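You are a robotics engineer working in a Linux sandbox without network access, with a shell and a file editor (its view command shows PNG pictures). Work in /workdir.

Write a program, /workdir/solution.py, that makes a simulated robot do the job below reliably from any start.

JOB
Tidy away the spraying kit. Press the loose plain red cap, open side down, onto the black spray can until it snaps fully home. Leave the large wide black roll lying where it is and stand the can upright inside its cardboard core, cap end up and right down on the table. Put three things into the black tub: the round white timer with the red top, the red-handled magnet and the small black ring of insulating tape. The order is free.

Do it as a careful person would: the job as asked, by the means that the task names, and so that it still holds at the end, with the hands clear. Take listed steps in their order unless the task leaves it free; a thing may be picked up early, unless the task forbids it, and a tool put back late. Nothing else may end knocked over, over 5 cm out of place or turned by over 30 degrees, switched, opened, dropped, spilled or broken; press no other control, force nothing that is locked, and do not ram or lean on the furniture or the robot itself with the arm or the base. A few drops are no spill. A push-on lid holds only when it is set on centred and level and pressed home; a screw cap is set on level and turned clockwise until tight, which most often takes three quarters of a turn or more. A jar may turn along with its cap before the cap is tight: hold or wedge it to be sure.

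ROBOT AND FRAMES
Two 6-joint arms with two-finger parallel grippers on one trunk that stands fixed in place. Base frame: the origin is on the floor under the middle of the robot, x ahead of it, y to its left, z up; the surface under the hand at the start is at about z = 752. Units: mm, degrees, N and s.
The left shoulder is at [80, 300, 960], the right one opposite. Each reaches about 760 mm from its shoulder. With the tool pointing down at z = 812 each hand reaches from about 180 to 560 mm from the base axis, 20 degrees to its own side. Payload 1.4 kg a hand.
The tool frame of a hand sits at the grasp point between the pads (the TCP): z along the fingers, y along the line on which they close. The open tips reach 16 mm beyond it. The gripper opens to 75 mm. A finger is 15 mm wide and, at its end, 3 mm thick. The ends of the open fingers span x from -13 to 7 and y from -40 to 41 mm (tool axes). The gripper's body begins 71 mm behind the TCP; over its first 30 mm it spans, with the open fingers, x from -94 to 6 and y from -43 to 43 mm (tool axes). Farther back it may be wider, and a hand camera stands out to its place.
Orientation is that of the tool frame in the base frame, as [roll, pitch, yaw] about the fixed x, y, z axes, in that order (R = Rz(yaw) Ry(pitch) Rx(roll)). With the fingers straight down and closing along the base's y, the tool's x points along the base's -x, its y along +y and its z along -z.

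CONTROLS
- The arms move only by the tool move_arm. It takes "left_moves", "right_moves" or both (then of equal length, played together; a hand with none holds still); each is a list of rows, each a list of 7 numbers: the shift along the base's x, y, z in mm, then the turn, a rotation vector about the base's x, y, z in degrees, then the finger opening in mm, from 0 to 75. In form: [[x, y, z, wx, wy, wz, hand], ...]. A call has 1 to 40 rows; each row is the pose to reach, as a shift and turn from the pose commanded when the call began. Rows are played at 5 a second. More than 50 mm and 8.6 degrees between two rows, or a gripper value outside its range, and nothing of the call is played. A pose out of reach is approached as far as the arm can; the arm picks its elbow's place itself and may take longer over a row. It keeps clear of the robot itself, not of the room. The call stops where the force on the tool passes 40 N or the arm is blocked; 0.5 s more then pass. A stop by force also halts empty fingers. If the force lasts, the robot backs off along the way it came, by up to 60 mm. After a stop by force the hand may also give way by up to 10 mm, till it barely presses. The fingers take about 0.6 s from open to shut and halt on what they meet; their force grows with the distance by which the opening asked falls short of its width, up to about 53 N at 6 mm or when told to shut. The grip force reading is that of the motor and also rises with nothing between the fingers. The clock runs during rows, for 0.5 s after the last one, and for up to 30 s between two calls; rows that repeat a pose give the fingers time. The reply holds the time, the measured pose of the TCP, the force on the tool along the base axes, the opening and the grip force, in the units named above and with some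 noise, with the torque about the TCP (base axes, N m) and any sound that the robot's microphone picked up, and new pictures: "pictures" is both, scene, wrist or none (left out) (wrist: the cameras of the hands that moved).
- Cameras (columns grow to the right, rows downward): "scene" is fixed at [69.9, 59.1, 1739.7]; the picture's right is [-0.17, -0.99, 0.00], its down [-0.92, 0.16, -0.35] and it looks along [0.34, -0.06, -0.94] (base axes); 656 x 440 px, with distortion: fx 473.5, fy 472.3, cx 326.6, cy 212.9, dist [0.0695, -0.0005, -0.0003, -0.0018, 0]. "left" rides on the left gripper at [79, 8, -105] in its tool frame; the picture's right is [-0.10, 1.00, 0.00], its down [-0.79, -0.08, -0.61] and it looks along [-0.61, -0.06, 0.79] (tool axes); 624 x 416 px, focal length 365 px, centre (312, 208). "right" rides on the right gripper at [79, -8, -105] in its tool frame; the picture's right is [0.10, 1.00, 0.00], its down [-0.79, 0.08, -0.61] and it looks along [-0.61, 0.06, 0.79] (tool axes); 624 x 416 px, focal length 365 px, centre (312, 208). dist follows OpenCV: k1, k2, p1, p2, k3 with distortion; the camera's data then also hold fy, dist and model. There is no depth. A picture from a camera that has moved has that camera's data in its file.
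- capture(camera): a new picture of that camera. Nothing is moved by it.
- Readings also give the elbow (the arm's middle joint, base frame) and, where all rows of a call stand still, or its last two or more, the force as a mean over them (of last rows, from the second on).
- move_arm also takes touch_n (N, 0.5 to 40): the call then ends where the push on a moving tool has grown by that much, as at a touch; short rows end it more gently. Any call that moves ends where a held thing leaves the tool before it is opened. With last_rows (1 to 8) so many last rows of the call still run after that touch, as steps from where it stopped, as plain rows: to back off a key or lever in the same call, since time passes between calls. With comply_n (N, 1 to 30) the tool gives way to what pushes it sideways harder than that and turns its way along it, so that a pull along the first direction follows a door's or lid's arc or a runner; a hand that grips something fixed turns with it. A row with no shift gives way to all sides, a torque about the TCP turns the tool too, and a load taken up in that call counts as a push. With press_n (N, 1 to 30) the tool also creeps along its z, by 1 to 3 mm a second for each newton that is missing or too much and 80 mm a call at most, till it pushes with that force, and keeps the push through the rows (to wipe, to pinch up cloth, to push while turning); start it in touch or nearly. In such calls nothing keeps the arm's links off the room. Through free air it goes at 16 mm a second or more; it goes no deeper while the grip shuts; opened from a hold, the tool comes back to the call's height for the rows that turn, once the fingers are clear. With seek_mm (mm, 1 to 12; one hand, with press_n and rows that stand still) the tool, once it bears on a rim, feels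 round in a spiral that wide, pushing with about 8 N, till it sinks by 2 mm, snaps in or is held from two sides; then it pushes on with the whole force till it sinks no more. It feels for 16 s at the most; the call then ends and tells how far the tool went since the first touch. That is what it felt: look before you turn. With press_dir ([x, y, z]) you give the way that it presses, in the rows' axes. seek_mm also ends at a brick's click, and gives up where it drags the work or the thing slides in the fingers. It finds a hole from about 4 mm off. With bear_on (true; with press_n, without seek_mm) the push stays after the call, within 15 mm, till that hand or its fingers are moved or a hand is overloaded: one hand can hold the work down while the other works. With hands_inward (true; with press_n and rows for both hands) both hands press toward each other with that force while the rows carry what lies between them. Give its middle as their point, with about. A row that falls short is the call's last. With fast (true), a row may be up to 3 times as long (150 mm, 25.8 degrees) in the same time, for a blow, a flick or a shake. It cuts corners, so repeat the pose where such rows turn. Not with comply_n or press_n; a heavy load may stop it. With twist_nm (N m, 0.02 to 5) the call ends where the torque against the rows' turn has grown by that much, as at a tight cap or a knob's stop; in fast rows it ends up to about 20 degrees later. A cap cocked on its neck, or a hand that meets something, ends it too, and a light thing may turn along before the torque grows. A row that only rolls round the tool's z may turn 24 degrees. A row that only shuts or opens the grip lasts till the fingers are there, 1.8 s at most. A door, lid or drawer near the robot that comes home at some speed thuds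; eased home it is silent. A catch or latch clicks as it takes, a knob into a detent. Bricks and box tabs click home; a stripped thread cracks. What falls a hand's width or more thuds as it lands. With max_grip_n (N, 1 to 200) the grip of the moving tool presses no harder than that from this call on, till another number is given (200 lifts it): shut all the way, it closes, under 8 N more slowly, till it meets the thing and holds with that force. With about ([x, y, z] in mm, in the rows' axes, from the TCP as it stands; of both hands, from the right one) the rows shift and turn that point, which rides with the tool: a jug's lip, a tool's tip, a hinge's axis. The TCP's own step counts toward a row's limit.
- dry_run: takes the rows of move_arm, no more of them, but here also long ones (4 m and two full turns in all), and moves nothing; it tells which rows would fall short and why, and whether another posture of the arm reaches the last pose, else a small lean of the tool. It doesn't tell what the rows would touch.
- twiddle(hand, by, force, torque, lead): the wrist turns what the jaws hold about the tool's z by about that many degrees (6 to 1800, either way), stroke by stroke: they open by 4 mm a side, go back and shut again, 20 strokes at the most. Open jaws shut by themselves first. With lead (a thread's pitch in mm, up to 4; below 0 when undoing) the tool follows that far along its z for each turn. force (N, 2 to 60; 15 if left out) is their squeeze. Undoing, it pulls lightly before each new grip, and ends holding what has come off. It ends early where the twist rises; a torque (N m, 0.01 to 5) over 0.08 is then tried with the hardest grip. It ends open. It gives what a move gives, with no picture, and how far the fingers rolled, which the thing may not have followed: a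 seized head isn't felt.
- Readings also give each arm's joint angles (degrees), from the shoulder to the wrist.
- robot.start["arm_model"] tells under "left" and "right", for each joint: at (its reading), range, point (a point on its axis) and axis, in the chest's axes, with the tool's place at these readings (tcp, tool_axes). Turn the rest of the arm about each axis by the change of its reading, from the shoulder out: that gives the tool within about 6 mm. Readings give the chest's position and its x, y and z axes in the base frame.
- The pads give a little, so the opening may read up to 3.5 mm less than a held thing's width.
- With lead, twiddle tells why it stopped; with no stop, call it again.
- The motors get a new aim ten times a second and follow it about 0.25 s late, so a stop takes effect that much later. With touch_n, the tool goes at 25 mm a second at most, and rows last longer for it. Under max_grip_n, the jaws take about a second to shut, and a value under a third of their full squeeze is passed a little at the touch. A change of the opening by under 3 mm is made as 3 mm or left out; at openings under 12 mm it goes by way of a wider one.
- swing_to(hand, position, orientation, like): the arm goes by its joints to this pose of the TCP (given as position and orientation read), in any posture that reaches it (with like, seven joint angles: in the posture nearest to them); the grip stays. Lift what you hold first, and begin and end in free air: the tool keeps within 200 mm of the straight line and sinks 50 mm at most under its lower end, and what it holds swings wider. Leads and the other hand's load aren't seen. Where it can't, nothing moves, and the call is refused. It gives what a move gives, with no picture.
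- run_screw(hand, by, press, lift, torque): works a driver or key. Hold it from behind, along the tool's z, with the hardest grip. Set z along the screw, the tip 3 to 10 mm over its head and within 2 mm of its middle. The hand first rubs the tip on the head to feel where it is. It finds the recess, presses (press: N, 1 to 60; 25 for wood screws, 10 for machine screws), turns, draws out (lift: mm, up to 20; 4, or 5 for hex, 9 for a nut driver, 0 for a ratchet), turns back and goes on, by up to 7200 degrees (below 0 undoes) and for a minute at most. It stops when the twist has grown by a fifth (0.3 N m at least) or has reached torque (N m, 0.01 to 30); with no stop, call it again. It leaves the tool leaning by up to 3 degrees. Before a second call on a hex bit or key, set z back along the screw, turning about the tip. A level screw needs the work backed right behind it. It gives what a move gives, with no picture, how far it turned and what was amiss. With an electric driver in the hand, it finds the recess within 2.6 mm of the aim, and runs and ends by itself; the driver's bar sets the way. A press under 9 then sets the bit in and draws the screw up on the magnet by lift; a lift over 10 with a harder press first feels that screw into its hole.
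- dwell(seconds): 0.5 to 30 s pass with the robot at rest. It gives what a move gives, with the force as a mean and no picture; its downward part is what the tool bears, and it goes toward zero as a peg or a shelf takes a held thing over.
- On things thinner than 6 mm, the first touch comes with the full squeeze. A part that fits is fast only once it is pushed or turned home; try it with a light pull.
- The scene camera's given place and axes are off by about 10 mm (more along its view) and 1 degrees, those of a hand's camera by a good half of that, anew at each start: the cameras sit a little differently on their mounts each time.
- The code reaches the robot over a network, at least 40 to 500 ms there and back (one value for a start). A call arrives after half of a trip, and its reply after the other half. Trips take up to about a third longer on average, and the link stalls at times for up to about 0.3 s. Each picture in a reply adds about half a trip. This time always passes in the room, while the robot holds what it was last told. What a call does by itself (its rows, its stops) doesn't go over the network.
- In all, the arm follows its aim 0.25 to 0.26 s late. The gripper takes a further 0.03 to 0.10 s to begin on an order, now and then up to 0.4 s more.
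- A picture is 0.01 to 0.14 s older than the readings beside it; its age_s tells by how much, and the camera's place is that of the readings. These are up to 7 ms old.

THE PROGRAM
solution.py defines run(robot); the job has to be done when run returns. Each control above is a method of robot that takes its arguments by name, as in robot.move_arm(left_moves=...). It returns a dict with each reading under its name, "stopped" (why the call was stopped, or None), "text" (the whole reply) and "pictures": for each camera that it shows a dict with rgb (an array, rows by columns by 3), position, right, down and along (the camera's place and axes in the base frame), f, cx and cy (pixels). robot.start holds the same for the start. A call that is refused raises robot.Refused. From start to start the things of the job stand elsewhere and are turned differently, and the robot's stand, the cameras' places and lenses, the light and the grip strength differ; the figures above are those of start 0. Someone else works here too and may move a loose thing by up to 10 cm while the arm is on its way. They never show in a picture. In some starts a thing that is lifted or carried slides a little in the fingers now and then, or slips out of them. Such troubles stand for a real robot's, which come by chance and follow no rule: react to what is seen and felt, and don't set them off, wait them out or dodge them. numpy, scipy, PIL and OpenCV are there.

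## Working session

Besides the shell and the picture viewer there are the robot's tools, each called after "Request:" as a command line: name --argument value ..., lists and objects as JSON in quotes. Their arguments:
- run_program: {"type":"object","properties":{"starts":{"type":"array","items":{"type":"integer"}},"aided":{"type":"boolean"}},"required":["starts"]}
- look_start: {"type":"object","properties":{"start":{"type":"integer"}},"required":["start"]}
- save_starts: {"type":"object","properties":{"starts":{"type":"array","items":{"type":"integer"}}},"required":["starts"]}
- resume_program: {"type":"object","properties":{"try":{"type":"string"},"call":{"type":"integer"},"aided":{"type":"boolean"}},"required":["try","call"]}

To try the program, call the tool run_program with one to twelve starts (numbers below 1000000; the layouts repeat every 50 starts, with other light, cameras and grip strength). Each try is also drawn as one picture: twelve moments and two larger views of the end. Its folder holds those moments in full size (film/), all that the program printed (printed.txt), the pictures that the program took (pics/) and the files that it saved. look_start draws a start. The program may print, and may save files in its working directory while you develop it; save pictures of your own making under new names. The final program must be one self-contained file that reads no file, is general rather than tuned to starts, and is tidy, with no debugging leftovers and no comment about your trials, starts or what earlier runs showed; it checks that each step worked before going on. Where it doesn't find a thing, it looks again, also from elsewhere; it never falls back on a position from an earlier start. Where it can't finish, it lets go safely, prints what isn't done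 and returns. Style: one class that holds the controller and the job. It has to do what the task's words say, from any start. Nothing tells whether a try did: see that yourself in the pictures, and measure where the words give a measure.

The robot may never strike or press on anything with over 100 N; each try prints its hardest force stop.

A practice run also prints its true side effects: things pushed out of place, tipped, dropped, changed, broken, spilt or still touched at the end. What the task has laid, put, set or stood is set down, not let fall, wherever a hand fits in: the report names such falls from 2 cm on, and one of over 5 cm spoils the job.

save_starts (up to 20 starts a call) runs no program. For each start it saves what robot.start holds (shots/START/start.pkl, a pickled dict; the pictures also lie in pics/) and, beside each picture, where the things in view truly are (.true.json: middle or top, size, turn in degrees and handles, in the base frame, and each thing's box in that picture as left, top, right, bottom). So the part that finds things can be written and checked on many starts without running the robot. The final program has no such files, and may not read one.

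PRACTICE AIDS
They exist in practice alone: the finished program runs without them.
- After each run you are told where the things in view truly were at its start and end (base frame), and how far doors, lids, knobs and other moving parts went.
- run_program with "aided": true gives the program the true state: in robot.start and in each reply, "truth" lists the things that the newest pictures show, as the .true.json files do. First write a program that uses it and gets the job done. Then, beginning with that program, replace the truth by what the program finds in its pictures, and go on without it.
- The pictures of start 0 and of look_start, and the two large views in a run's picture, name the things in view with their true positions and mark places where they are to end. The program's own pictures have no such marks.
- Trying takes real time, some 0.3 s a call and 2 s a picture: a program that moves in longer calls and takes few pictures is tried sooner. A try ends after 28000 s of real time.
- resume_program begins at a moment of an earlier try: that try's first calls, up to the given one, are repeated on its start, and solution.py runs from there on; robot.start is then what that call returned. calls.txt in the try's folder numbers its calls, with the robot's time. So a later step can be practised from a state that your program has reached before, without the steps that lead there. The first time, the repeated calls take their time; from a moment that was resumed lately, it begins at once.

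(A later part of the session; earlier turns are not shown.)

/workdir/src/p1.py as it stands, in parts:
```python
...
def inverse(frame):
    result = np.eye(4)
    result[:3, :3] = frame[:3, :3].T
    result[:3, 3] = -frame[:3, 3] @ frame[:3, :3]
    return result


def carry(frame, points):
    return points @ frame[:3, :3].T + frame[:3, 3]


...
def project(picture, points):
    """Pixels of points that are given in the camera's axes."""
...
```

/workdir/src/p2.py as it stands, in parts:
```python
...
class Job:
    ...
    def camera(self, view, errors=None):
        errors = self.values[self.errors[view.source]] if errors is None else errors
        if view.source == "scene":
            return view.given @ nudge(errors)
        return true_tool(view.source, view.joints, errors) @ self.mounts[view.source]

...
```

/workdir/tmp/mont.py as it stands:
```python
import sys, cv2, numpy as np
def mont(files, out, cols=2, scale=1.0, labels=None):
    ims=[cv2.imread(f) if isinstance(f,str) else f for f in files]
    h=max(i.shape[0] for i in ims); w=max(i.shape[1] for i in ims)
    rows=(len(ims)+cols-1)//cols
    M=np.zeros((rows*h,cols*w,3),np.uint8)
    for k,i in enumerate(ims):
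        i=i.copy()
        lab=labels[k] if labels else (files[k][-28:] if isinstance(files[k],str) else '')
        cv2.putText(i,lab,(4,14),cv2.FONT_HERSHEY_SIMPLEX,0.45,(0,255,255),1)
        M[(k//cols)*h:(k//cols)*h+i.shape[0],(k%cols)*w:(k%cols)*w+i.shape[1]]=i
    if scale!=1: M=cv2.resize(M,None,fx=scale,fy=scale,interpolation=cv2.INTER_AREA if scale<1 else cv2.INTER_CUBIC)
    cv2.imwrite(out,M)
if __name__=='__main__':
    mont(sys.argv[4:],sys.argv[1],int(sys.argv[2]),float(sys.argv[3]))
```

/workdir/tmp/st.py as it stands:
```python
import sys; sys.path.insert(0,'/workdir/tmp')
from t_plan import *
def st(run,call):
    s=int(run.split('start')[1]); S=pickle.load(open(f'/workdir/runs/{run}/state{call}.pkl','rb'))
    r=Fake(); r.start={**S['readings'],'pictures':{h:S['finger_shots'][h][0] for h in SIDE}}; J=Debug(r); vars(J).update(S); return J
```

```bash
cd /workdir && grep -n "PLAN\|TROUBLE\|SURVEY\|stopped" runs/012_start5/log.txt | cut -c1-230 | head -30; ls runs/012_start5/film | head -20
```

```text
12:  5.6 SURVEY {'tub': [471, -341, 750], 'roll': [391, -521, 750], 'cap': [420, -186, 750], 'timer': [578, -232, 750], 'tape': [524, -122, 750], 'can': [259, -208, 750], 'magnet': [141, -462, 750]} real 38 cpu 11 s, call 3
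19: 27.0 PLAN cap right tilt 15 at [ 3.  0. 33.] w 64 from [ 424. -179.  750.] hd 18 gap 16 -> can [  0.   0. 147.] hd 27 gap 13 score 13.1
55: 74.8 SURVEY {'tub': [472, -336, 750], 'roll': [388, -515, 750], 'timer': [583, -228, 750], 'tape': [531, -116, 750], 'can': [258, -202, 750], 'magnet': [140, -450, 750]} real 228 cpu 20 s, call 42
56: 74.8 PLAN magnet right tilt 0 at [ 3.  0. 52.] w 24 from [ 140. -450.  750.] hd -2 gap 18 -> tub [-40.   8.   3.] hd -6 gap 12 score 9.3
68:106.4   g r [ 141. -451.  866.] miss [-3.2 11.8  6.9 -2.8  0.9  0.3] F [1.3, 1.3, 5.9] b0 o 48.1 stopped in row 2 (right hand): the force on the tool passed  stops so far: 1, the hardest at 42 N
69:106.4 TROUBLE the right hand was stopped in row 2 (right hand): the force on the tool passed its limit at 42 N (the readings are from after the stop) (hand on the robot's body); the commanded pose is now the measured one
76:114.6 SURVEY {'tub': [472, -336, 750], 'roll': [389, -515, 750], 'timer': [583, -228, 750], 'tape': [531, -116, 750], 'can': [258, -202, 750], 'magnet': [138, -451, 750]} real 332 cpu 36 s, call 60
77:114.6 PLAN magnet right tilt 5 at [ 3.  0. 52.] w 24 from [ 138. -451.  750.] hd -3 gap 16 -> tub [-40.  -8.   3.] hd -8 gap 12 score 9.4
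89:143.5 TROUBLE the right hand met something on its way down to the magnet
96:151.7 SURVEY {'tub': [473, -336, 750], 'roll': [390, -515, 750], 'timer': [584, -227, 750], 'tape': [531, -115, 750], 'can': [257, -202, 750], 'magnet': [139, -450, 750]} real 424 cpu 53 s, call 77
97:151.7 PLAN magnet right tilt 5 at [ 3.  0. 52.] w 24 from [ 139. -450.  750.] hd -2 gap 16 -> tub [-40.  -8.   3.] hd -8 gap 12 score 9.4
110:184.1   g r [ 142. -451.  866.] miss [-5.8  9.9  7.3 -2.3  1.6  0.6] F [0.4, 1.2, 6.2] b0 o 48.0 stopped in row 2 (right hand): the force on the tool passed  stops so far: 2, the hardest at 42 N
111:184.1 TROUBLE the right hand was stopped in row 2 (right hand): the force on the tool passed its limit at 42 N (the readings are from after the stop) (hand on the robot's body); the commanded pose is now the measured one
118:192.1 SURVEY {'tub': [473, -336, 750], 'roll': [390, -515, 750], 'timer': [584, -227, 750], 'tape': [531, -115, 750], 'can': [257, -202, 750], 'magnet': [139, -451, 750]} real 535 cpu 70 s, call 96
119:192.1 PLAN magnet right tilt 5 at [ 3.  0. 52.] w 24 from [ 139. -451.  750.] hd -2 gap 16 -> tub [-40.  -8.   3.] hd -8 gap 12 score 9.5
131:220.0 TROUBLE the right hand met something on its way down to the magnet
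138:228.2 SURVEY {'tub': [473, -336, 750], 'roll': [390, -515, 750], 'timer': [584, -227, 750], 'tape': [532, -115, 750], 'can': [256, -203, 750], 'magnet': [139, -450, 750]} real 628 cpu 86 s, call 113
139:228.2 PLAN magnet right tilt 5 at [ 3.  0. 52.] w 24 from [ 139. -450.  750.] hd -2 gap 16 -> tub [-40.  -8.   3.] hd -8 gap 12 score 9.5
152:260.3   g r [ 142. -451.  866.] miss [-5.2  8.8  7.1 -2.   1.5  0.5] F [0.4, -0.1, 5.5] b0 o 48.0 stopped in row 2 (right hand): the force on the tool passed  stops so far: 3, the hardest at 43 N
153:260.3 TROUBLE the right hand was stopped in row 2 (right hand): the force on the tool passed its limit at 43 N (the readings are from after the stop) (hand on the robot's body); the commanded pose is now the measured one
160:268.5 SURVEY {'tub': [474, -336, 750], 'roll': [390, -515, 750], 'timer': [584, -227, 750], 'tape': [532, -115, 750], 'can': [256, -203, 750], 'magnet': [139, -451, 750]} real 733 cpu 102 s, call 132
161:268.5 PLAN magnet right tilt 5 at [ 3.  0. 52.] w 24 from [ 139. -451.  750.] hd -2 gap 16 -> tub [-40.  -8.   3.] hd -8 gap 12 score 9.5
173:297.3 TROUBLE the right hand met something on its way down to the magnet
180:305.5 SURVEY {'tub': [474, -336, 750], 'roll': [390, -515, 750], 'timer': [584, -227, 750], 'tape': [532, -115, 750], 'can': [256, -203, 750], 'magnet': [139, -450, 750]} real 825 cpu 118 s, call 149
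181:305.5 PLAN magnet right tilt 5 at [ 3.  0. 52.] w 24 from [ 139. -450.  750.] hd -2 gap 16 -> tub [-40.  -8.   3.] hd -8 gap 12 score 9.0
193:341.1   g r [ 142. -451.  866.] miss [-5.8  8.7  7.3 -1.9  1.6  0.6] F [0.9, 0.9, 6.6] b0 o 48.0 stopped in row 2 (right hand): the force on the tool passed  stops so far: 4, the hardest at 43 N
194:341.1 TROUBLE the right hand was stopped in row 2 (right hand): the force on the tool passed its limit at 43 N (the readings are from after the stop) (hand on the robot's body); the commanded pose is now the measured one
201:349.2 SURVEY {'tub': [474, -336, 750], 'roll': [390, -515, 750], 'timer': [585, -227, 750], 'tape': [532, -114, 750], 'can': [255, -203, 750], 'magnet': [139, -451, 750]} real 940 cpu 139 s, call 167
202:349.2 PLAN magnet right tilt 5 at [ 3.  0. 52.] w 24 from [ 139. -451.  750.] hd -2 gap 16 -> tub [-40.  -8.   3.] hd -8 gap 12 score 9.0
214:382.5 TROUBLE the right hand met something on its way down to the magnet
00_0s.png
01_38s.png
02_94s.png
03_141s.png
04_222s.png
05_303s.png
06_437s.png
07_577s.png
08_674s.png
09_733s.png
10_794s.png
11_834s.png
```

View /workdir/runs/012_start5/film.png

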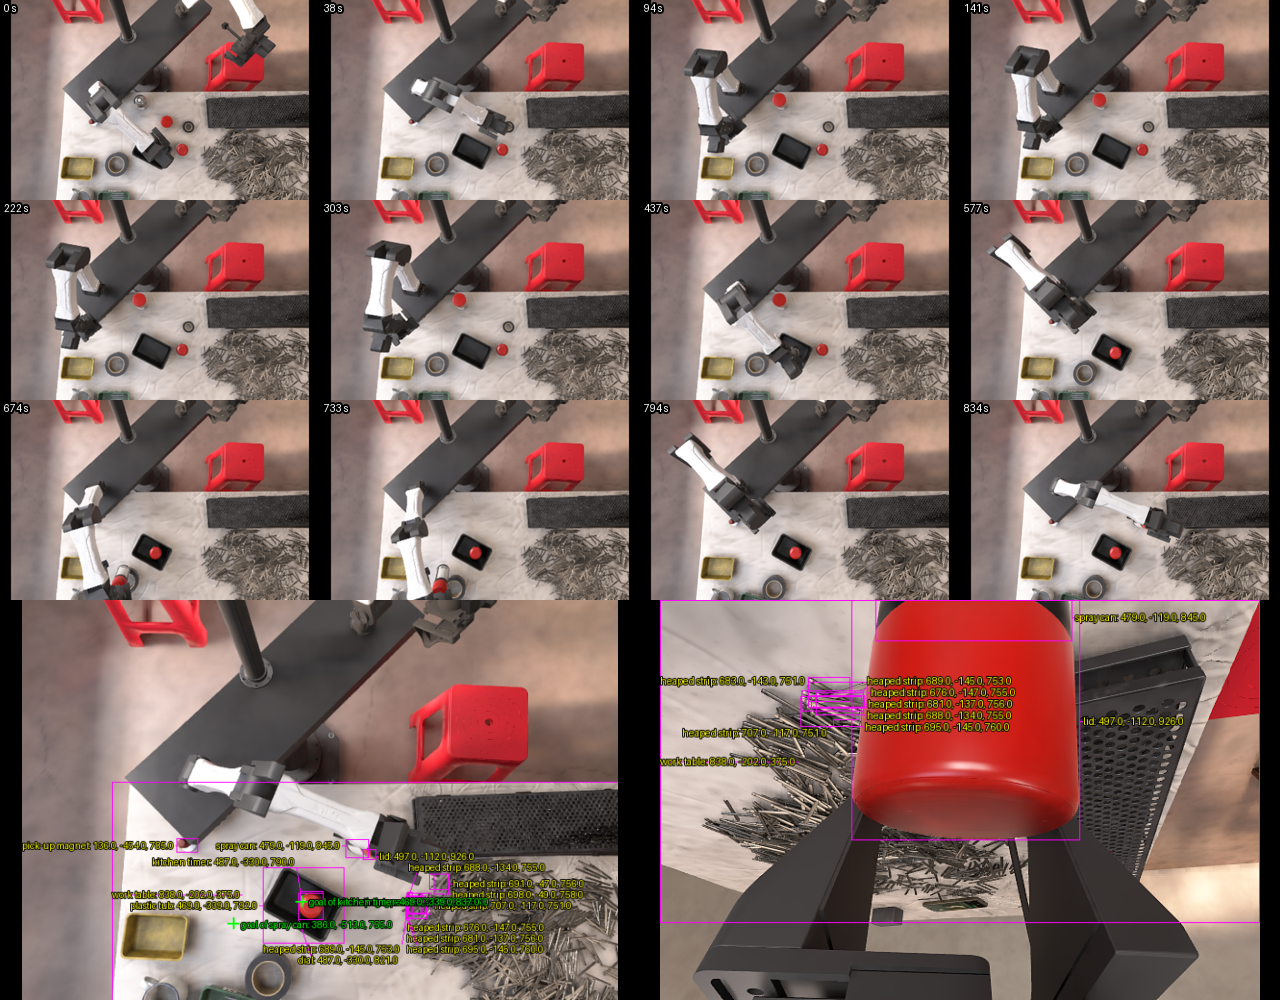

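```bash
cd /workdir && export OPENBLAS_NUM_THREADS=1 && cat > tmp/plate.py <<'E'
import sys; sys.path.insert(0,'/workdir/tmp')
from st import *
ims=[]
for run,call in (('012_start5',42),('012_start0',3)):
    J=st(run,call); pic,view=J.newest['scene']; cam=J.camera(view)
    im=np.ascontiguousarray(np.clip(215*pic.rgb[...,::-1]**0.5,0,255).astype(np.uint8)); im=cv2.resize(im,None,fx=2,fy=2)
    for z,col in ((960,(0,255,0)),):
        for x in (-100,-50,0,50,100,150):
            P=project(pic,carry(inverse(cam),np.array([(x,y,z) for y in range(-500,501,10)],float)))*2+.5
            cv2.polylines(im,[P.round().astype(np.int32)],False,col if x==100 else (0,120,0),1)
        for y in (-500,-450,-400,-300,0,300,400,450,500):
            P=project(pic,carry(inverse(cam),np.array([(x,y,z) for x in range(-100,151,10)],float)))*2+.5
            cv2.polylines(im,[P.round().astype(np.int32)],False,(0,255,255) if abs(y)==450 else (0,120,0),1)
    print(cam[:3,3]); ims.append(im[380:])
cv2.imwrite('tmp/plate.png',np.vstack(ims))
E
python tmp/plate.py
```

```text
[ 413.1 -226.4 1899.6]
[  76.4   59.3 1729.8]
```

View /workdir/tmp/plate.png

```text
The path /workdir/tmp/plate.png does not exist. Please provide a valid path.
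```

```bash
cd /workdir && grep -n chdir tmp/*.py | head; find / -name plate.png -newer tmp/plate.py 2>/dev/null; sed -i "s#'tmp/plate.png'#'/workdir/tmp/plate.png'#" tmp/plate.py && OPENBLAS_NUM_THREADS=1 python tmp/plate.py; ls -la tmp/plate.png
```

```text
tmp/t_plan.py:1:import sys,pickle,time,os; sys.path.insert(0,'/workdir'); sys.path.insert(0,'/workdir/tmp'); os.chdir('/workdir/tmp')
[ 413.1 -226.4 1899.6]
[  76.4   59.3 1729.8]
-rw-r--r-- 1 agent agent 1369973 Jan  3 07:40 tmp/plate.png
```

View /workdir/tmp/plate.png

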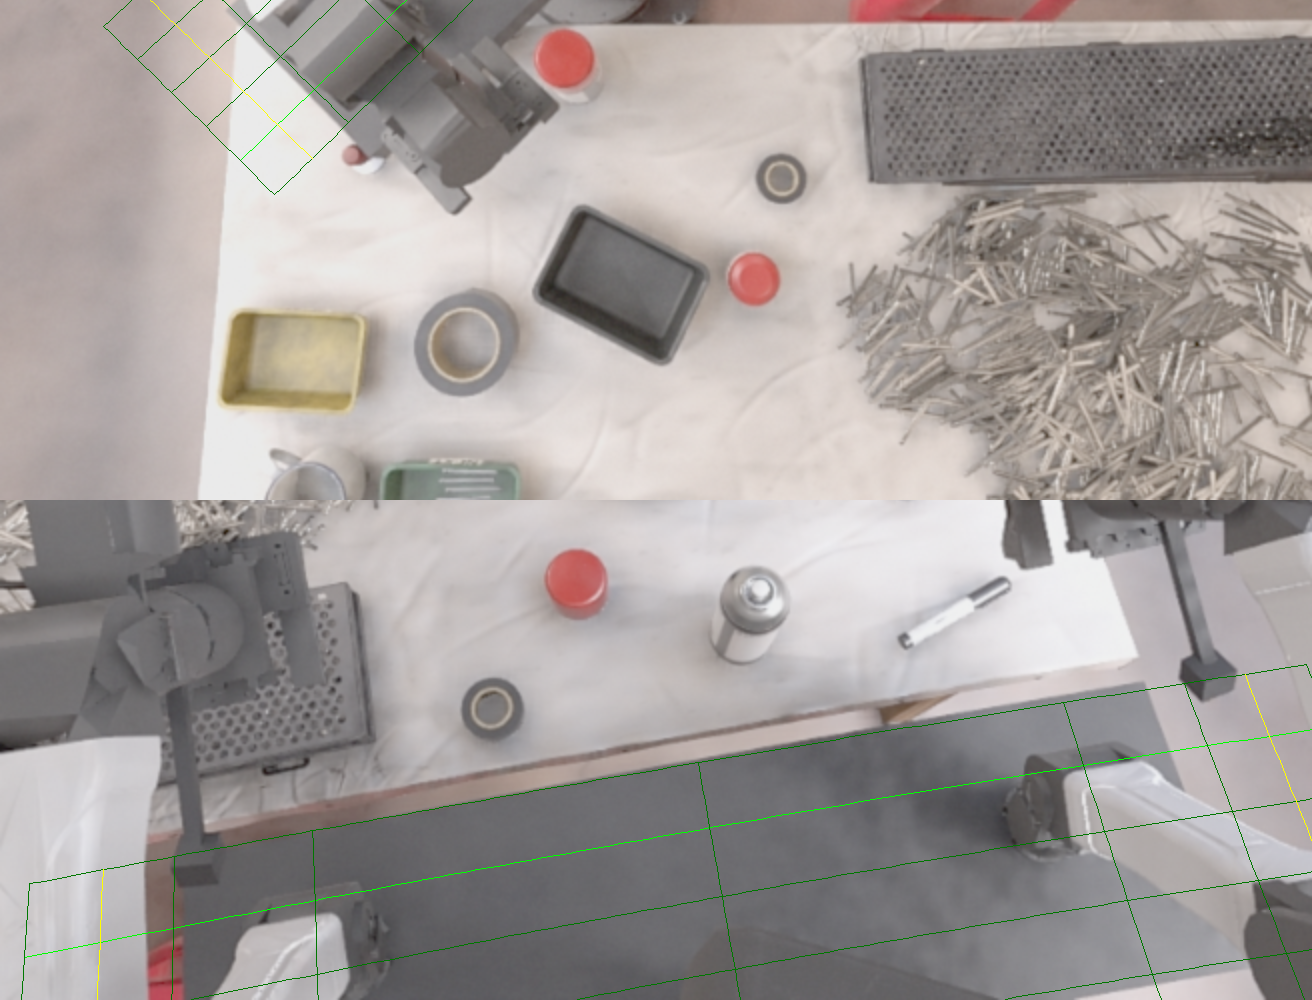

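```bash
cd /workdir && export OPENBLAS_NUM_THREADS=1 && cat > tmp/plate.py <<'E'
import sys; sys.path.insert(0,'/workdir/tmp')
from st import *
import glob
from PIL import Image
ims=[]
for s in (5,0,1,4):
    run=f'012_start{s}'; call=sorted(int(f.split('state')[1][:-4]) for f in glob.glob(f'/workdir/runs/{run}/state*.pkl'))[3]
    J=st(run,call); pic,view=J.newest['scene']; cam=J.camera(view)
    rgb=np.array(Image.open(f'/workdir/shots/{s}/pics/000_scene.png'))[...,:3]/255.
    im=np.ascontiguousarray(np.clip(255*rgb[...,::-1]**0.5,0,255).astype(np.uint8)); im=cv2.resize(im,None,fx=4,fy=4,interpolation=cv2.INTER_CUBIC)
    for z,col in ((940,(0,255,0)),(893,(0,0,255))):
        P=project(pic,carry(inverse(cam),np.array([(160,y,z) for y in range(0,-401,-10)]+[(x,-400,z) for x in range(160,-100,-10)],float)))*4+1.5
        cv2.polylines(im,[P.round().astype(np.int32)],False,col,1)
    c=P[40].astype(int); im=cv2.copyMakeBorder(im,300,300,300,300,0)
    print(cam[:3,3]); ims.append(im[c[1]+100:c[1]+500,c[0]+50:c[0]+550])
cv2.imwrite('/workdir/tmp/plate.png',np.vstack([np.hstack(ims[:2]),np.hstack(ims[2:])]))
E
python tmp/plate.py
```

```text
[ 413.5 -231.1 1902.2]
[  77.3   56.4 1733.9]
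[ 516.5 -323.1 2146.6]
[ 372.9 -351.4 2106.5]
```

View /workdir/tmp/plate.png

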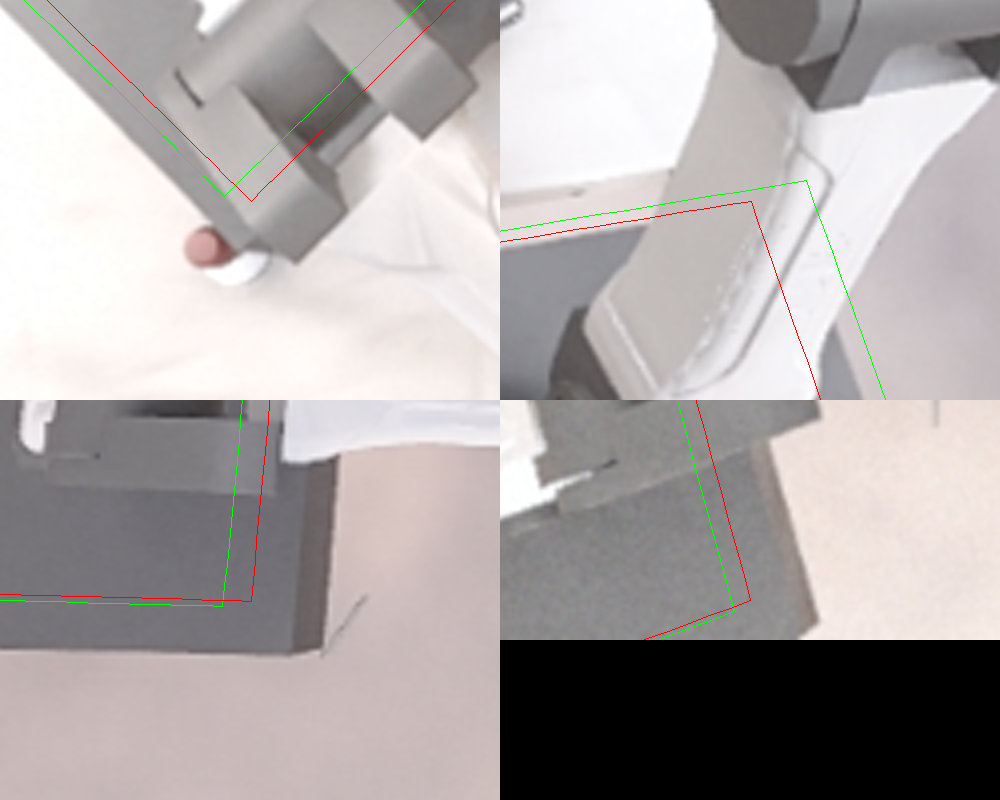

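```bash
cd /workdir && n=$(grep -n "PLAN can" runs/012_start5/log.txt | head -1 | cut -d: -f1); sed -n "$n,$((n+42))p" runs/012_start5/log.txt | cut -c1-200; echo; n=$(grep -n "PLAN can" runs/012_start0/log.txt | head -1 | cut -d: -f1); sed -n "$n,$((n+42))p" runs/012_start0/log.txt | grep -v "   g " | cut -c1-200
```

```text
501.2 PLAN can right tilt 20 at [  3.    0.  153.3] w 65 from [ 254. -203.  750.] hd 27 gap 21 -> roll [0. 0. 0.] hd -33 gap 82 score 15.0
504.8   g r [ 257. -202.  986.] miss [-1.8 -0.2  0.4 -0.3  0.3 -0.1] F [1.6, -0.3, 2.5] b0 o 74.5  stops so far: 4, the hardest at 43 N
504.8 LOOK 39 right tub 0.6/0.70; can 0.5/0.85  MOVED can [3.8 2.5 0.2]
504.8   fingers r 75 -> 74.5 grip 0.1
506.7   g r [ 261. -199.  986.] miss [-0.   0.3 -0.2  0.1  0.1  0.1] F [-1.3, -2.8, -2.1] b0 o 74.5  stops so far: 4, the hardest at 43 N
507.9   g r [ 261. -199.  956.] miss [ 0.7 -0.3 -0.2  0.2 -0.2  0. ] F [-0.6, 1.1, 1.4] b0 o 74.5  stops so far: 4, the hardest at 43 N
509.0   g r [ 261. -199.  940.] miss [-1.1  0.5 -1.2 -0.2  0.2 -0.3] F [-1.7, -1.4, -0.4] b0 o 74.5  stops so far: 4, the hardest at 43 N
510.1   g r [ 261. -199.  923.] miss [ 1.7 -0.3  1.5  0.3  0.1  0. ] F [3.1, 1.7, 2.5] b0 o 74.5  stops so far: 4, the hardest at 43 N
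511.1   g r [ 261. -199.  908.] miss [-0.3  0.5  0.6 -0.1  0.1  0.3] F [0.2, -1.5, 1.4] b0 o 74.5  stops so far: 4, the hardest at 43 N
512.2   g r [ 261. -199.  905.] miss [-0.4 -1.1 -0.7  0.   0.1 -0.1] F [-1.5, 0.6, 1.2] b0 o 74.5  stops so far: 4, the hardest at 43 N
512.2 LOOK 40 right tub 0.5/0.69; can 0.6/0.76  MOVED can [2.2 0.1 0.2]
514.1   g r [ 262. -199.  904.] miss [ 0.2  0.  -0.6 -0.  -0.1 -0.2] F [-2.6, -0.2, -1.3] b0 o 74.5  stops so far: 4, the hardest at 43 N
516.0   fingers r 0 -> 65.1 grip 26.8
517.3   g r [ 263. -198.  905.] miss [ 0.4 -0.1 -1.4  0.   0.1 -0. ] F [-0.7, -0.5, -5.8] b4 o 65.1  stops so far: 4, the hardest at 43 N
519.3   g r [ 263. -198.  928.] miss [ 2.9  2.5  4.2 -0.1 -1.6 -0.1] F [-0.8, -0.6, -3.8] b4 o 63.1  stops so far: 4, the hardest at 43 N
521.2   g r [ 266. -196.  983.] miss [-2.4 -1.6 -3.3 -0.1  1.2  0.2] F [-1.3, -0.2, -6.5] b4 o 63.1  stops so far: 4, the hardest at 43 N
525.1   g r [ 293. -523.  993.] miss [-0.1 -3.2 -0.5  0.3 -0.1 -0. ] F [-1.7, 3.7, -6.6] b4 o 63.1  stops so far: 4, the hardest at 43 N
526.2   g r [ 293. -523.  978.] miss [-0.5  1.2 -0.6 -0.2  0.5  0.5] F [2.9, -4.9, -1.2] b4 o 63.1  stops so far: 4, the hardest at 43 N
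526.2 LOOK 41 right can 0.4/0.09 d[-1.1 -1.8 -0.2  0.  -0.  -0. ]; roll 0.4/0.75; tub 0.4/0.84 MISSED can MOVED roll [1.  2.4 0. ]
529.0   g r [ 394. -513.  978.] miss [-10.7   1.6  -0.4   1.5   2.   -0.4] F [-6.2, 2.2, -6.1] b4 o 63.1  stops so far: 4, the hardest at 43 N
529.0 LOOK 42 right can 0.5/0.06 d[-1.  -0.7 -0.1  0.1 -0.1 -0. ]; roll 0.1/0.00; tub 0.2/0.90 MISSED can
531.0   g r [ 394. -513.  978.] miss [ 2.3  0.8 -0.9 -0.5 -0.1 -0.3] F [-4.4, 1.5, -5.4] b4 o 63.1  stops so far: 4, the hardest at 43 N
532.0   g r [ 394. -513.  974.] miss [ 3.8 -0.5 -0.5 -0.4 -0.7  0.2] F [7.1, -6.8, 0.0] b4 o 63.1  stops so far: 4, the hardest at 43 N
533.1   g r [ 394. -513.  970.] miss [ 2.2 -2.   1.7 -0.1 -0.7  0.5] F [5.2, -4.2, -1.0] b4 o 63.1  stops so far: 4, the hardest at 43 N
534.2   g r [ 394. -513.  969.] miss [ 2.   0.2  0.1 -0.3 -0.6 -0.1] F [1.0, -1.4, -3.8] b4 o 63.0  stops so far: 4, the hardest at 43 N
535.2   g r [ 394. -513.  966.] miss [ 0.3 -0.4  0.7 -0.  -0.2 -0. ] F [-1.6, 0.6, -4.7] b4 o 63.0  stops so far: 4, the hardest at 43 N
536.3   g r [ 394. -513.  951.] miss [ 0.6 -0.9  0.2 -0.  -0.1 -0. ] F [-1.3, 1.8, -1.9] b4 o 63.0  stops so far: 4, the hardest at 43 N
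537.4   g r [ 394. -513.  935.] miss [-0.7  0.8  0.4 -0.1  0.3 -0.1] F [-2.1, 1.2, -2.8] b4 o 63.0  stops so far: 4, the hardest at 43 N
538.5   g r [ 394. -513.  920.] miss [ 6.3 -4.  14.6  0.1 -2.   0.2] F [5.2, -3.4, 7.2] b4 o 63.0  stops so far: 4, the hardest at 43 N
539.6   g r [ 400. -517.  942.] miss [-0.4  0.5 -7.  -0.1 -0.2  0. ] F [-3.0, 1.9, -4.1] b4 o 63.0  stops so far: 4, the hardest at 43 N
540.9   g r [ 400. -517.  954.] miss [-3.7  2.3 -3.8 -0.   1.2 -0.1] F [-2.5, 1.4, -6.1] b4 o 63.0  stops so far: 4, the hardest at 43 N
542.4   g r [ 400. -517.  978.] miss [ 0.2  0.5 -3.9  0.1  0.3  0.1] F [-4.5, 1.9, -6.2] b4 o 63.0  stops so far: 4, the hardest at 43 N
543.6   g r [ 400. -517.  944.] miss [-1.2  0.2  0.6  0.1  0.4 -0.1] F [-0.2, -0.1, -2.5] b4 o 63.0  stops so far: 4, the hardest at 43 N
544.7   g r [ 400. -517.  941.] miss [ 0.3 -0.  -0.9  0.1  0.2 -0.1] F [-0.4, -0.4, -2.8] b4 o 62.9  stops so far: 4, the hardest at 43 N
545.8   g r [ 400. -517.  925.] miss [ 1.1 -1.2  9.5 -0.  -0.9 -0.1] F [5.1, -2.9, 6.0] b4 o 62.9  stops so far: 4, the hardest at 43 N
546.9   g r [ 401. -518.  942.] miss [-1.3  1.2 -7.2 -0.4  0.5  0.2] F [-1.4, 1.8, -6.2] b4 o 62.9  stops so far: 4, the hardest at 43 N
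548.1   g r [ 401. -518.  954.] miss [ 1.   0.1 -0.9  0.1  0.2  0.1] F [-0.9, 1.0, -7.0] b4 o 62.9  stops so far: 4, the hardest at 43 N
549.6   g r [ 388. -509.  978.] miss [ 0.8 -0.3 -2.7  0.1 -0.1  0.1] F [1.5, -1.1, -5.0] b4 o 62.9  stops so far: 4, the hardest at 43 N
550.9   g r [ 388. -509.  945.] miss [-1.5 -0.6  2.4 -0.1 -0.  -0.1] F [0.5, 0.5, -2.3] b4 o 62.9  stops so far: 4, the hardest at 43 N
552.0   g r [ 388. -509.  931.] miss [-0.2  0.7  2.4 -0.   0.  -0.3] F [0.4, -1.0, 1.3] b4 o 62.9  stops so far: 4, the hardest at 43 N
553.0   g r [ 388. -509.  918.] miss [ 8.  -6.4 14.3  0.2 -3.   0.4] F [4.3, -3.0, 8.0] b4 o 62.8  stops so far: 4, the hardest at 43 N
554.1   g r [ 396. -516.  940.] miss [ 0.3  0.8 -7.1  0.1  0.1  0.1] F [-3.7, 1.3, -4.9] b4 o 62.8  stops so far: 4, the hardest at 43 N
555.4   g r [ 396. -516.  952.] miss [-8.2  5.5 -9.9  0.   2.7  0.1] F [-0.2, -0.6, -5.6] b4 o 62.8  stops so far: 4, the hardest at 43 N

275.9 PLAN can right tilt 30 at [  1.2   0.  154.8] w 65 from [291. -95. 750.] hd 42 gap 67 -> roll [0. 0. 0.] hd 10 gap 90 score 14.4
280.1 LOOK 32 right roll 0.4/0.87; tub 0.7/0.79; can 0.3/0.88  MOVED can [-3.1  2.4  0.1]
280.1   fingers r 75 -> 75.0 grip 0.1
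286.2 LOOK 33 right roll 0.4/0.87; tub 0.5/0.67; can 0.6/0.72 
288.9   fingers r 0 -> 65.1 grip 25.9
294.3 LOOK 34 right can 0.5/0.42 d[-0.5  0.5  0.5 -0.   0.   0. ]; roll 0.5/0.86; tub 0.5/0.81 
297.1 LOOK 35 right can 0.5/0.46 d[ 0.1 -0.2 -0.2 -0.   0.  -0. ]; tub 0.3/0.82 
305.3   fingers r 75 -> 75.0 grip 0.0
309.1   fingers r 75 -> 75.0 grip 0.0
309.1 LOOK 36 right tub 0.3/0.87; can 0.4/0.89  MOVED can [-1.9  1.9 -0. ]
314.5 LOOK 37 scene roll 0.8/0.80; tub 1.0/0.86; can 0.8/0.84 
314.5 SURVEY {'tub': [553, -19, 750], 'roll': [562, -210, 750], 'can': [564, -208, 750]} real 925 cpu 80 s, call 176
```

```bash
cd /workdir && python tmp/mont.py /workdir/tmp/m.png 2 1.0 runs/012_start5/v40_right.jpg runs/012_start5/v41_right.jpg runs/012_start0/v33_right.jpg runs/012_start0/v34_right.jpg
```

```text
(no output)
```

View /workdir/tmp/m.png

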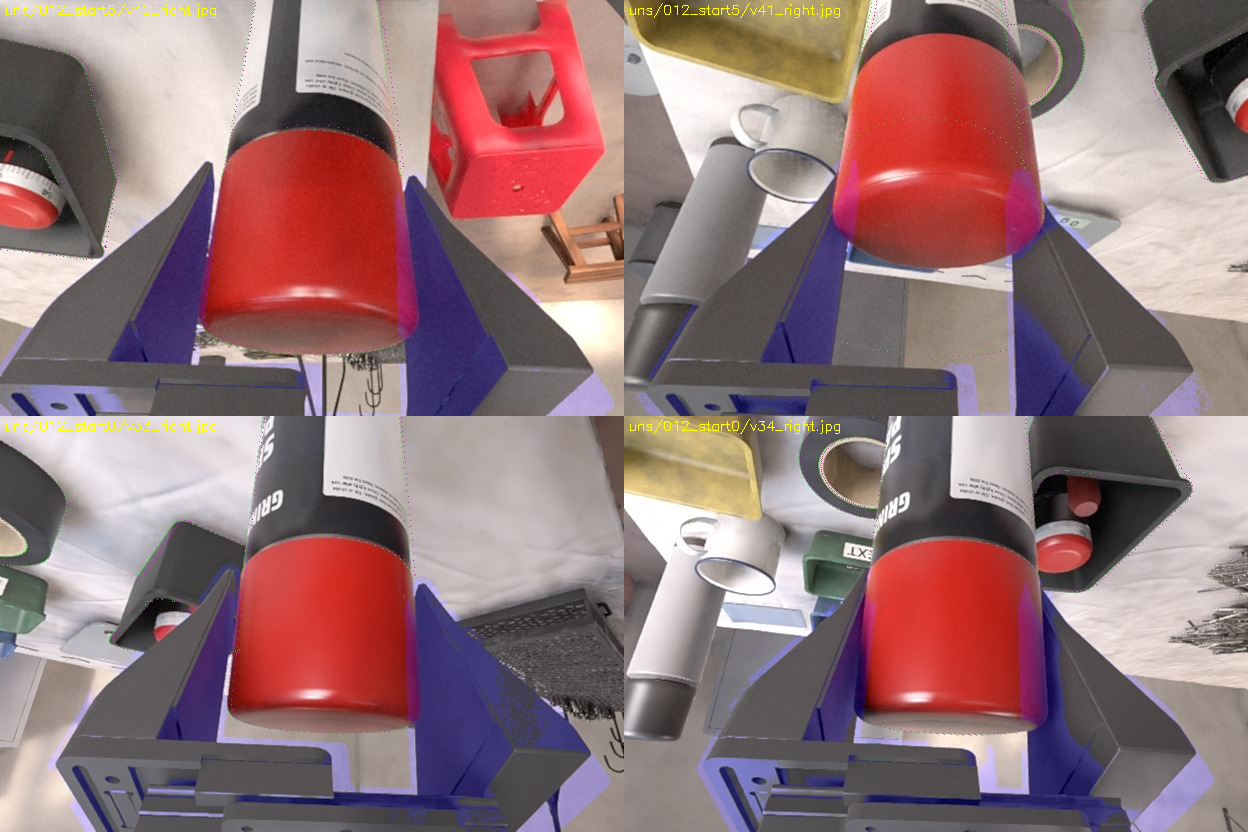

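```bash
cd /workdir && ls runs | tr '\n' ' '; echo; grep -n -B7 -A3 "slipped" runs/011_start11/log.txt | cut -c1-220; echo; grep -h "LOOK.* d\[" runs/01[0-2]_*/log.txt -H | sed -E 's/^runs\/([^/]*)\/log.txt: *([0-9.]*) LOOK ([0-9]*) [a-z]* ([a-z]*) [0-9.]*\/([0-9.]*) d(\[[^]]*\]).*/\1 \2 v\3 \4 \5 \6/' | awk '{s=$0; gsub(/[\[\]]/," ",s); n=split(s,a," "); m=0; for(i=6;i<=11;i++){v=a[i]<0?-a[i]:a[i]; if(v>m)m=v}; if(m>2.2||a[5]<0.4) print}' | awk '!($1=="012_start5" && $4=="can" && $2>530)'
```

```text
003_start0 004_start16 004_start3 004_start8 005_start1 006_start0 007_start0 007_start2 008_start2 009_start0 010_start0 011_start0 011_start1 011_start11 011_start3 012_start0 012_start1 012_start3 012_start4 012_start5 012_start6 
135-228.2   g l [474. 289. 777.] miss [-1.2 -0.7  0.7  0.1 -0.1 -0.2] F [1.7, 0.4, 0.9] o 38.2 
136-229.2   g l [474. 289. 774.] miss [-0.6 -0.1 -0.6 -0.1  0.4  0.4] F [-2.7, 0.3, 1.6] o 38.2 
137-229.2 LOOK 25 left timer 0.3/0.81; tape 0.8/0.84; tub 0.3/0.73 
138-232.8   fingers l 0 -> 14.8 grip 14.0
139-234.1   g l [474. 289. 798.] miss [-0.3 -0.1 -1.9  0.   0.1 -0. ] F [0.3, 0.0, -2.3] o 14.8 
140-235.5   g l [474. 289. 811.] miss [-0.7  0.5 -0.1 -0.1 -0.1 -0.1] F [0.2, 0.0, -3.9] o 14.4 
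141-238.4   g l [482. 188. 901.] miss [  0.7  22.  -15.7  -4.3  -0.1  -7.8] F [0.9, -1.3, 0.0] o 0.7 stopped in row 10 (left hand): the held thing left the tool;
142:238.4 TROUBLE the tape has slipped from the fingers
143-239.6   fingers l 14.7 -> 14.8 grip 0.1
144-240.6   g l [483. 210. 894.] miss [-0.3 -0.3 -2.3  0.2  0.3 -0. ] F [0.0, 0.5, -2.9] o 14.8 
145-241.6   g l [483. 210. 908.] miss [ 0.8  0.9  1.  -0.1 -0.2  0. ] F [-0.8, -0.8, -1.9] o 14.8 

011_start0 172.7 v19 tape 0.75 [ 2.5  0.9  0.5 -1.  -0.1  0.6]
011_start0 282.8 v34 can 0.81 [-11.6  -1.1  -6.1  -0.6   5.9   0.7]
011_start11 46.5 v7 cap 0.68 [ 3.3 -0.2 -0.5 -0.   1.3  0.2]
012_start1 260.6 v27 magnet 0.64 [ 6.3  2.3 -2.7  1.5 -4.2 -1.3]
012_start1 310.6 v33 magnet 0.59 [-3.9  0.2  2.8  0.7  3.2 -0.3]
012_start1 378.9 v38 magnet 0.46 [-0.9  0.4  0.9  0.4 -2.3 -0.4]
012_start1 636.4 v62 can 0.38 [ 1.9  0.5 -3.4  0.1  0.1 -0. ]
012_start1 653.5 v64 can 0.36 [ 0.7  0.2 -0.4  0.1  0.  -0. ]
012_start1 669.6 v66 can 0.30 [ 1.2  0.1 -0.4  0.1  0.1 -0. ]
012_start1 785.0 v79 can 0.37 [ 0.2  0.3 -0.1  0.  -0.1 -0. ]
012_start3 44.4 v7 cap 0.85 [ 2.3 -0.1 -0.9  0.1 -0.5 -0. ]
012_start3 201.2 v23 magnet 0.63 [ 5.  -0.9 -3.  -0.5 -2.2  0.4]
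012_start3 220.7 v25 magnet 0.57 [-2.5  0.5  2.1  1.1 -0.6 -0.4]
012_start4 50.9 v7 cap 0.77 [ 2.3  0.2 -0.1  0.3 -0.6 -0.1]
012_start4 392.0 v38 tape 0.84 [-2.3  0.9  0.4 -0.3  0.2 -0. ]
012_start5 526.2 v41 can 0.09 [-1.1 -1.8 -0.2  0.  -0.  -0. ]
012_start5 529.0 v42 can 0.06 [-1.  -0.7 -0.1  0.1 -0.1 -0. ]
012_start6 262.8 v27 magnet 0.61 [ 0.9 -0.1  3.   0.3 -1.3 -0.1]
```

```bash
cd /workdir && python - <<'E'
import cv2,numpy as np
fs=['runs/012_start0/v33_right.jpg','runs/012_start0/v34_right.jpg','runs/012_start1/v62_right.jpg','runs/012_start1/v66_right.jpg']
import os
ims=[cv2.resize(cv2.imread(f if os.path.exists(f) else f.replace('right','left'))[60:370,170:470],None,fx=2,fy=2,interpolation=cv2.INTER_NEAREST) for f in fs]
cv2.imwrite('tmp/m.png',np.vstack([np.hstack(ims[:2]),np.hstack(ims[2:])]))
E
ls runs/012_start0/pics | tail -12; grep -n "PLAN can" -A24 runs/012_start1/log.txt | grep -v "   g " | cut -c1-200 | head -14
```

```text
176_right.json
176_right.png
182_right.json
182_right.png
188_right.json
188_right.png
190_right.json
190_right.png
202_right.json
202_right.png
205_scene.json
205_scene.png
321:591.5 PLAN can right tilt 60 at [ -6.9   0.  146. ] w 65 from [ 543. -104.  750.] hd 22 gap 80 -> roll [0. 0. 0.] hd 17 gap 79 score 12.6
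323-597.3 LOOK 58 right tub 0.3/0.82; can 0.3/0.88 
324-597.3   fingers r 75 -> 75.0 grip 0.0
331-606.3 LOOK 59 right roll 0.3/0.52; tub 0.4/0.86; can 0.6/0.52 
333-611.0   fingers r 0 -> 65.5 grip 26.1
338-618.6 LOOK 60 right can 0.4/0.56 d[ 0.4  0.  -0.1  0.   0.1 -0. ]; tub 0.2/0.94 
339-618.6 TROUBLE the roll is no longer where it was
344-629.4 LOOK 61 scene roll 1.0/0.86; tub 1.0/0.73 
345-629.4 SURVEY {'tub': [789, 88, 750], 'roll': [699, -99, 749], 'can': [174, -297, 942]} real 1777 cpu 145 s, call 298
346:629.4 PLAN can right tilt 60 at [ -6.9   0.  146. ] w 65 -> roll [0. 0. 0.] hd 17 gap 79 score 12.6
348-636.4 LOOK 62 right can 0.4/0.38 d[ 1.9  0.5 -3.4  0.1  0.1 -0. ]; tub 0.3/0.88  MOVED can [ 1.5  0.8 -4. ]
349-636.4 TROUBLE the roll is no longer where it was
354-646.6 LOOK 63 scene roll 1.0/0.86; tub 1.0/0.73 
355-646.6 SURVEY {'tub': [789, 88, 750], 'roll': [699, -98, 749], 'can': [175, -301, 939]} real 1837 cpu 147 s, call 305
```

View /workdir/tmp/m.png

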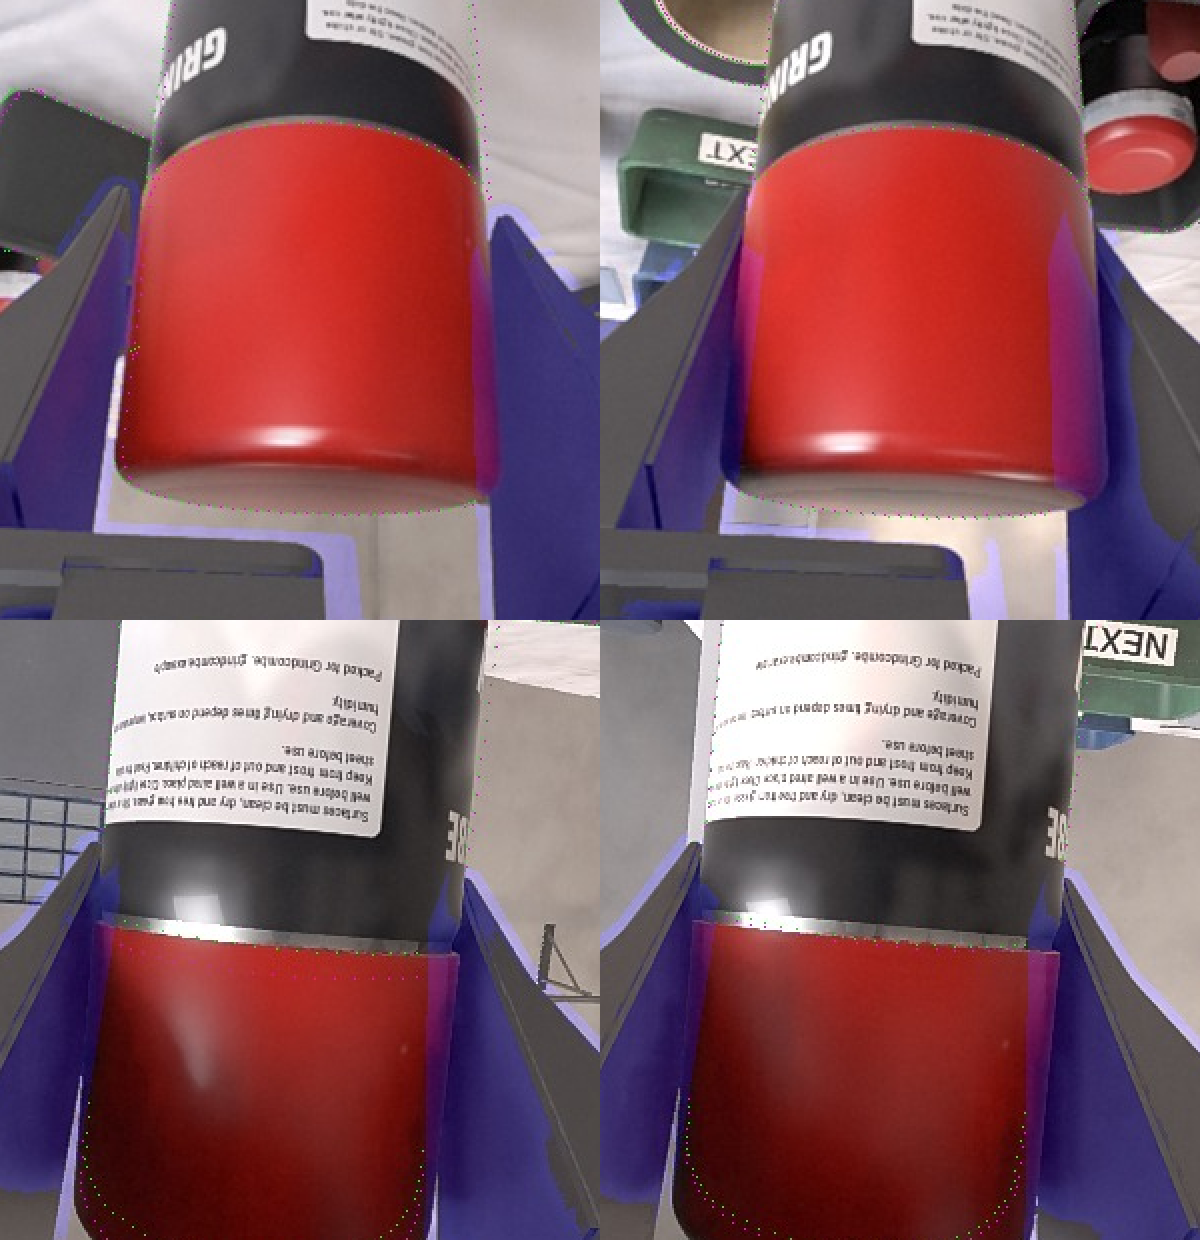

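```bash
cd /workdir && sed -n '141,$p' runs/012_start6/log.txt | cut -c1-200 | head -42; cat runs/012_start6/printed.txt | head
```

```text
238.3   fingers r 48 -> 47.8 grip 0.1
239.3   g r [ 602. -356.  858.] miss [-1.4  0.  -5.   0.   0.6  0. ] F [7.1, 0.1, -0.9] b0 o 47.8 
240.3   g r [ 601. -356.  837.] miss [ 1.4  0.4  6.2  0.1 -0.6  0.1] F [9.3, -2.4, -0.5] b0 o 47.8 
241.4   g r [ 601. -356.  828.] miss [-1.4 -0.8  0.1 -0.  -0.3  0.1] F [1.4, 0.0, 2.1] b0 o 47.8 
242.4   g r [ 601. -356.  812.] miss [-1.6  0.3 -2.   0.   0.2 -0.1] F [1.1, 0.7, 0.7] b0 o 47.8 
243.4   g r [ 601. -356.  804.] miss [-3.9  0.5 -5.4  0.   1.2 -0. ] F [-6.8, 0.6, 0.6] b0 o 47.8 
243.4 LOOK 26 right roll 0.5/0.77; magnet 1.0/0.50 
245.2   g r [ 602. -356.  802.] miss [ 6.4 -1.   5.1 -0.1 -1.2  0.1] F [-6.1, 1.2, 0.8] b0 o 47.8 
246.2   g r [ 602. -356.  802.] miss [-0.9  1.3 -1.3 -0.   0.2 -0.1] F [7.8, -1.2, -0.2] b0 o 47.8 
248.7   fingers r 0 -> 24.0 grip 24.9
249.7   g r [ 601. -355.  802.] miss [ 0.  -0.1  1.6 -0.   0.3  0.1] F [6.9, -1.6, -3.6] b1 o 24.0 
251.1   g r [ 601. -355.  825.] miss [ 3.6  0.1  1.2  0.  -1.  -0.1] F [1.1, -0.7, -3.1] b1 o 24.0 
254.8   g r [ 604. -354.  841.] miss [-2.2  0.  -1.4  0.1  0.5 -0. ] F [-3.3, 0.4, -3.8] b1 o 24.0 
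258.6   g r [382. -94. 928.] miss [-1.7  0.1 -1.1 -0.2  0.3 -0. ] F [1.9, 0.3, -2.8] b1 o 23.8 
261.1   g r [486.  61. 905.] miss [ 0.6  1.   2.3  0.2 -0.3  0.1] F [3.5, 2.2, 0.0] b1 o 23.8 
262.8   g r [486.  61. 830.] miss [-2.   0.1 -1.6 -0.1  0.  -0.3] F [-10.8, -8.3, -1.5] b1 o 23.8 
262.8 LOOK 27 right magnet 0.7/0.61 d[ 0.9 -0.1  3.   0.3 -1.3 -0.1]; tape 1.0/0.88; tub 0.4/0.74; can 0.3/0.59  MOVED tub [ 2.5 -1.6 -0. ] MOVED magnet [-0.3 -0.2  2.9]
264.8   g r [486.  61. 813.] miss [ 2.1  1.4  1.6 -0.1  0.1 -0. ] F [-9.3, -7.6, -0.2] b1 o 23.8 
265.9   g r [486.  61. 798.] miss [-1.1  0.5 -0.5 -0.2 -0.   0. ] F [5.3, 4.0, 0.4] b1 o 23.8 
266.9   g r [486.  61. 796.] miss [ 1.7 -0.1  1.7  0.2 -0.4  0. ] F [1.1, 0.6, 1.1] b1 o 23.8 
267.9   g r [488.  61. 798.] miss [ 0.6 -0.5 -0.9  0.   0.1  0.1] F [0.0, -1.8, 0.6] b0 o 23.8 
269.6   fingers r 36 -> 35.9 grip 0.0
270.6   g r [488.  61. 806.] miss [-2.9 -3.5 -6.3  0.3  1.  -0.1] F [-0.6, 0.5, -3.2] b0 o 35.9 
271.9   g r [488.  61. 820.] miss [ 1.8  1.2  4.4  0.  -0.4  0.1] F [-3.8, -4.2, -2.2] b0 o 35.9 
273.1   g r [488.  61. 856.] miss [ 0.6 -0.1  1.6 -0.2 -0.6  0.1] F [-5.1, -4.1, -1.9] b0 o 35.9 
274.3   fingers r 75 -> 74.8 grip 0.0
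274.3 LOOK 28 right tape 0.9/0.89; tub 0.7/0.69; magnet 0.8/0.77; can 0.2/0.00 
274.3 TROUBLE the right hand finds no free way
276.2   g r [489.  62. 867.] miss [-0.5  0.3 -1.2 -0.1  0.   0. ] F [-2.6, -2.2, -0.8] b0 o 74.8 
277.3   g r [489.  62. 881.] miss [-1.4 -0.4 -3.8 -0.   0.7 -0.1] F [-10.1, -7.0, -1.9] b0 o 74.8 
278.7   g r [489.  62. 919.] miss [ 0.6 -0.6 -0.   0.2 -0.   0. ] F [2.8, 3.4, 0.4] b0 o 74.5 
278.7   fingers r 75 -> 74.5 grip 0.1
278.7 TROUBLE the right hand finds no free way
278.7   fingers r 75 -> 74.5 grip 0.1
278.7 TROUBLE the right hand finds no free way
278.7   fingers r 75 -> 74.5 grip 0.1
278.7 TROUBLE the right hand finds no free way
278.7   fingers r 75 -> 74.5 grip 0.1
278.7 TROUBLE the right hand finds no free way
278.7   fingers r 75 -> 74.5 grip 0.1
278.7 TROUBLE the right hand finds no free way
278.7   fingers r 75 -> 74.5 grip 0.1
the left hand met something on its way down to the tub; looking again
the right hand finds no free way; looking again
the right hand finds no free way; looking again
the right hand finds no free way; looking again
the right hand finds no free way; looking again
the right hand finds no free way; looking again
the right hand finds no free way; looking again
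the right hand finds no free way; looking again
the right hand finds no free way; looking again
the right hand finds no free way; looking again
```

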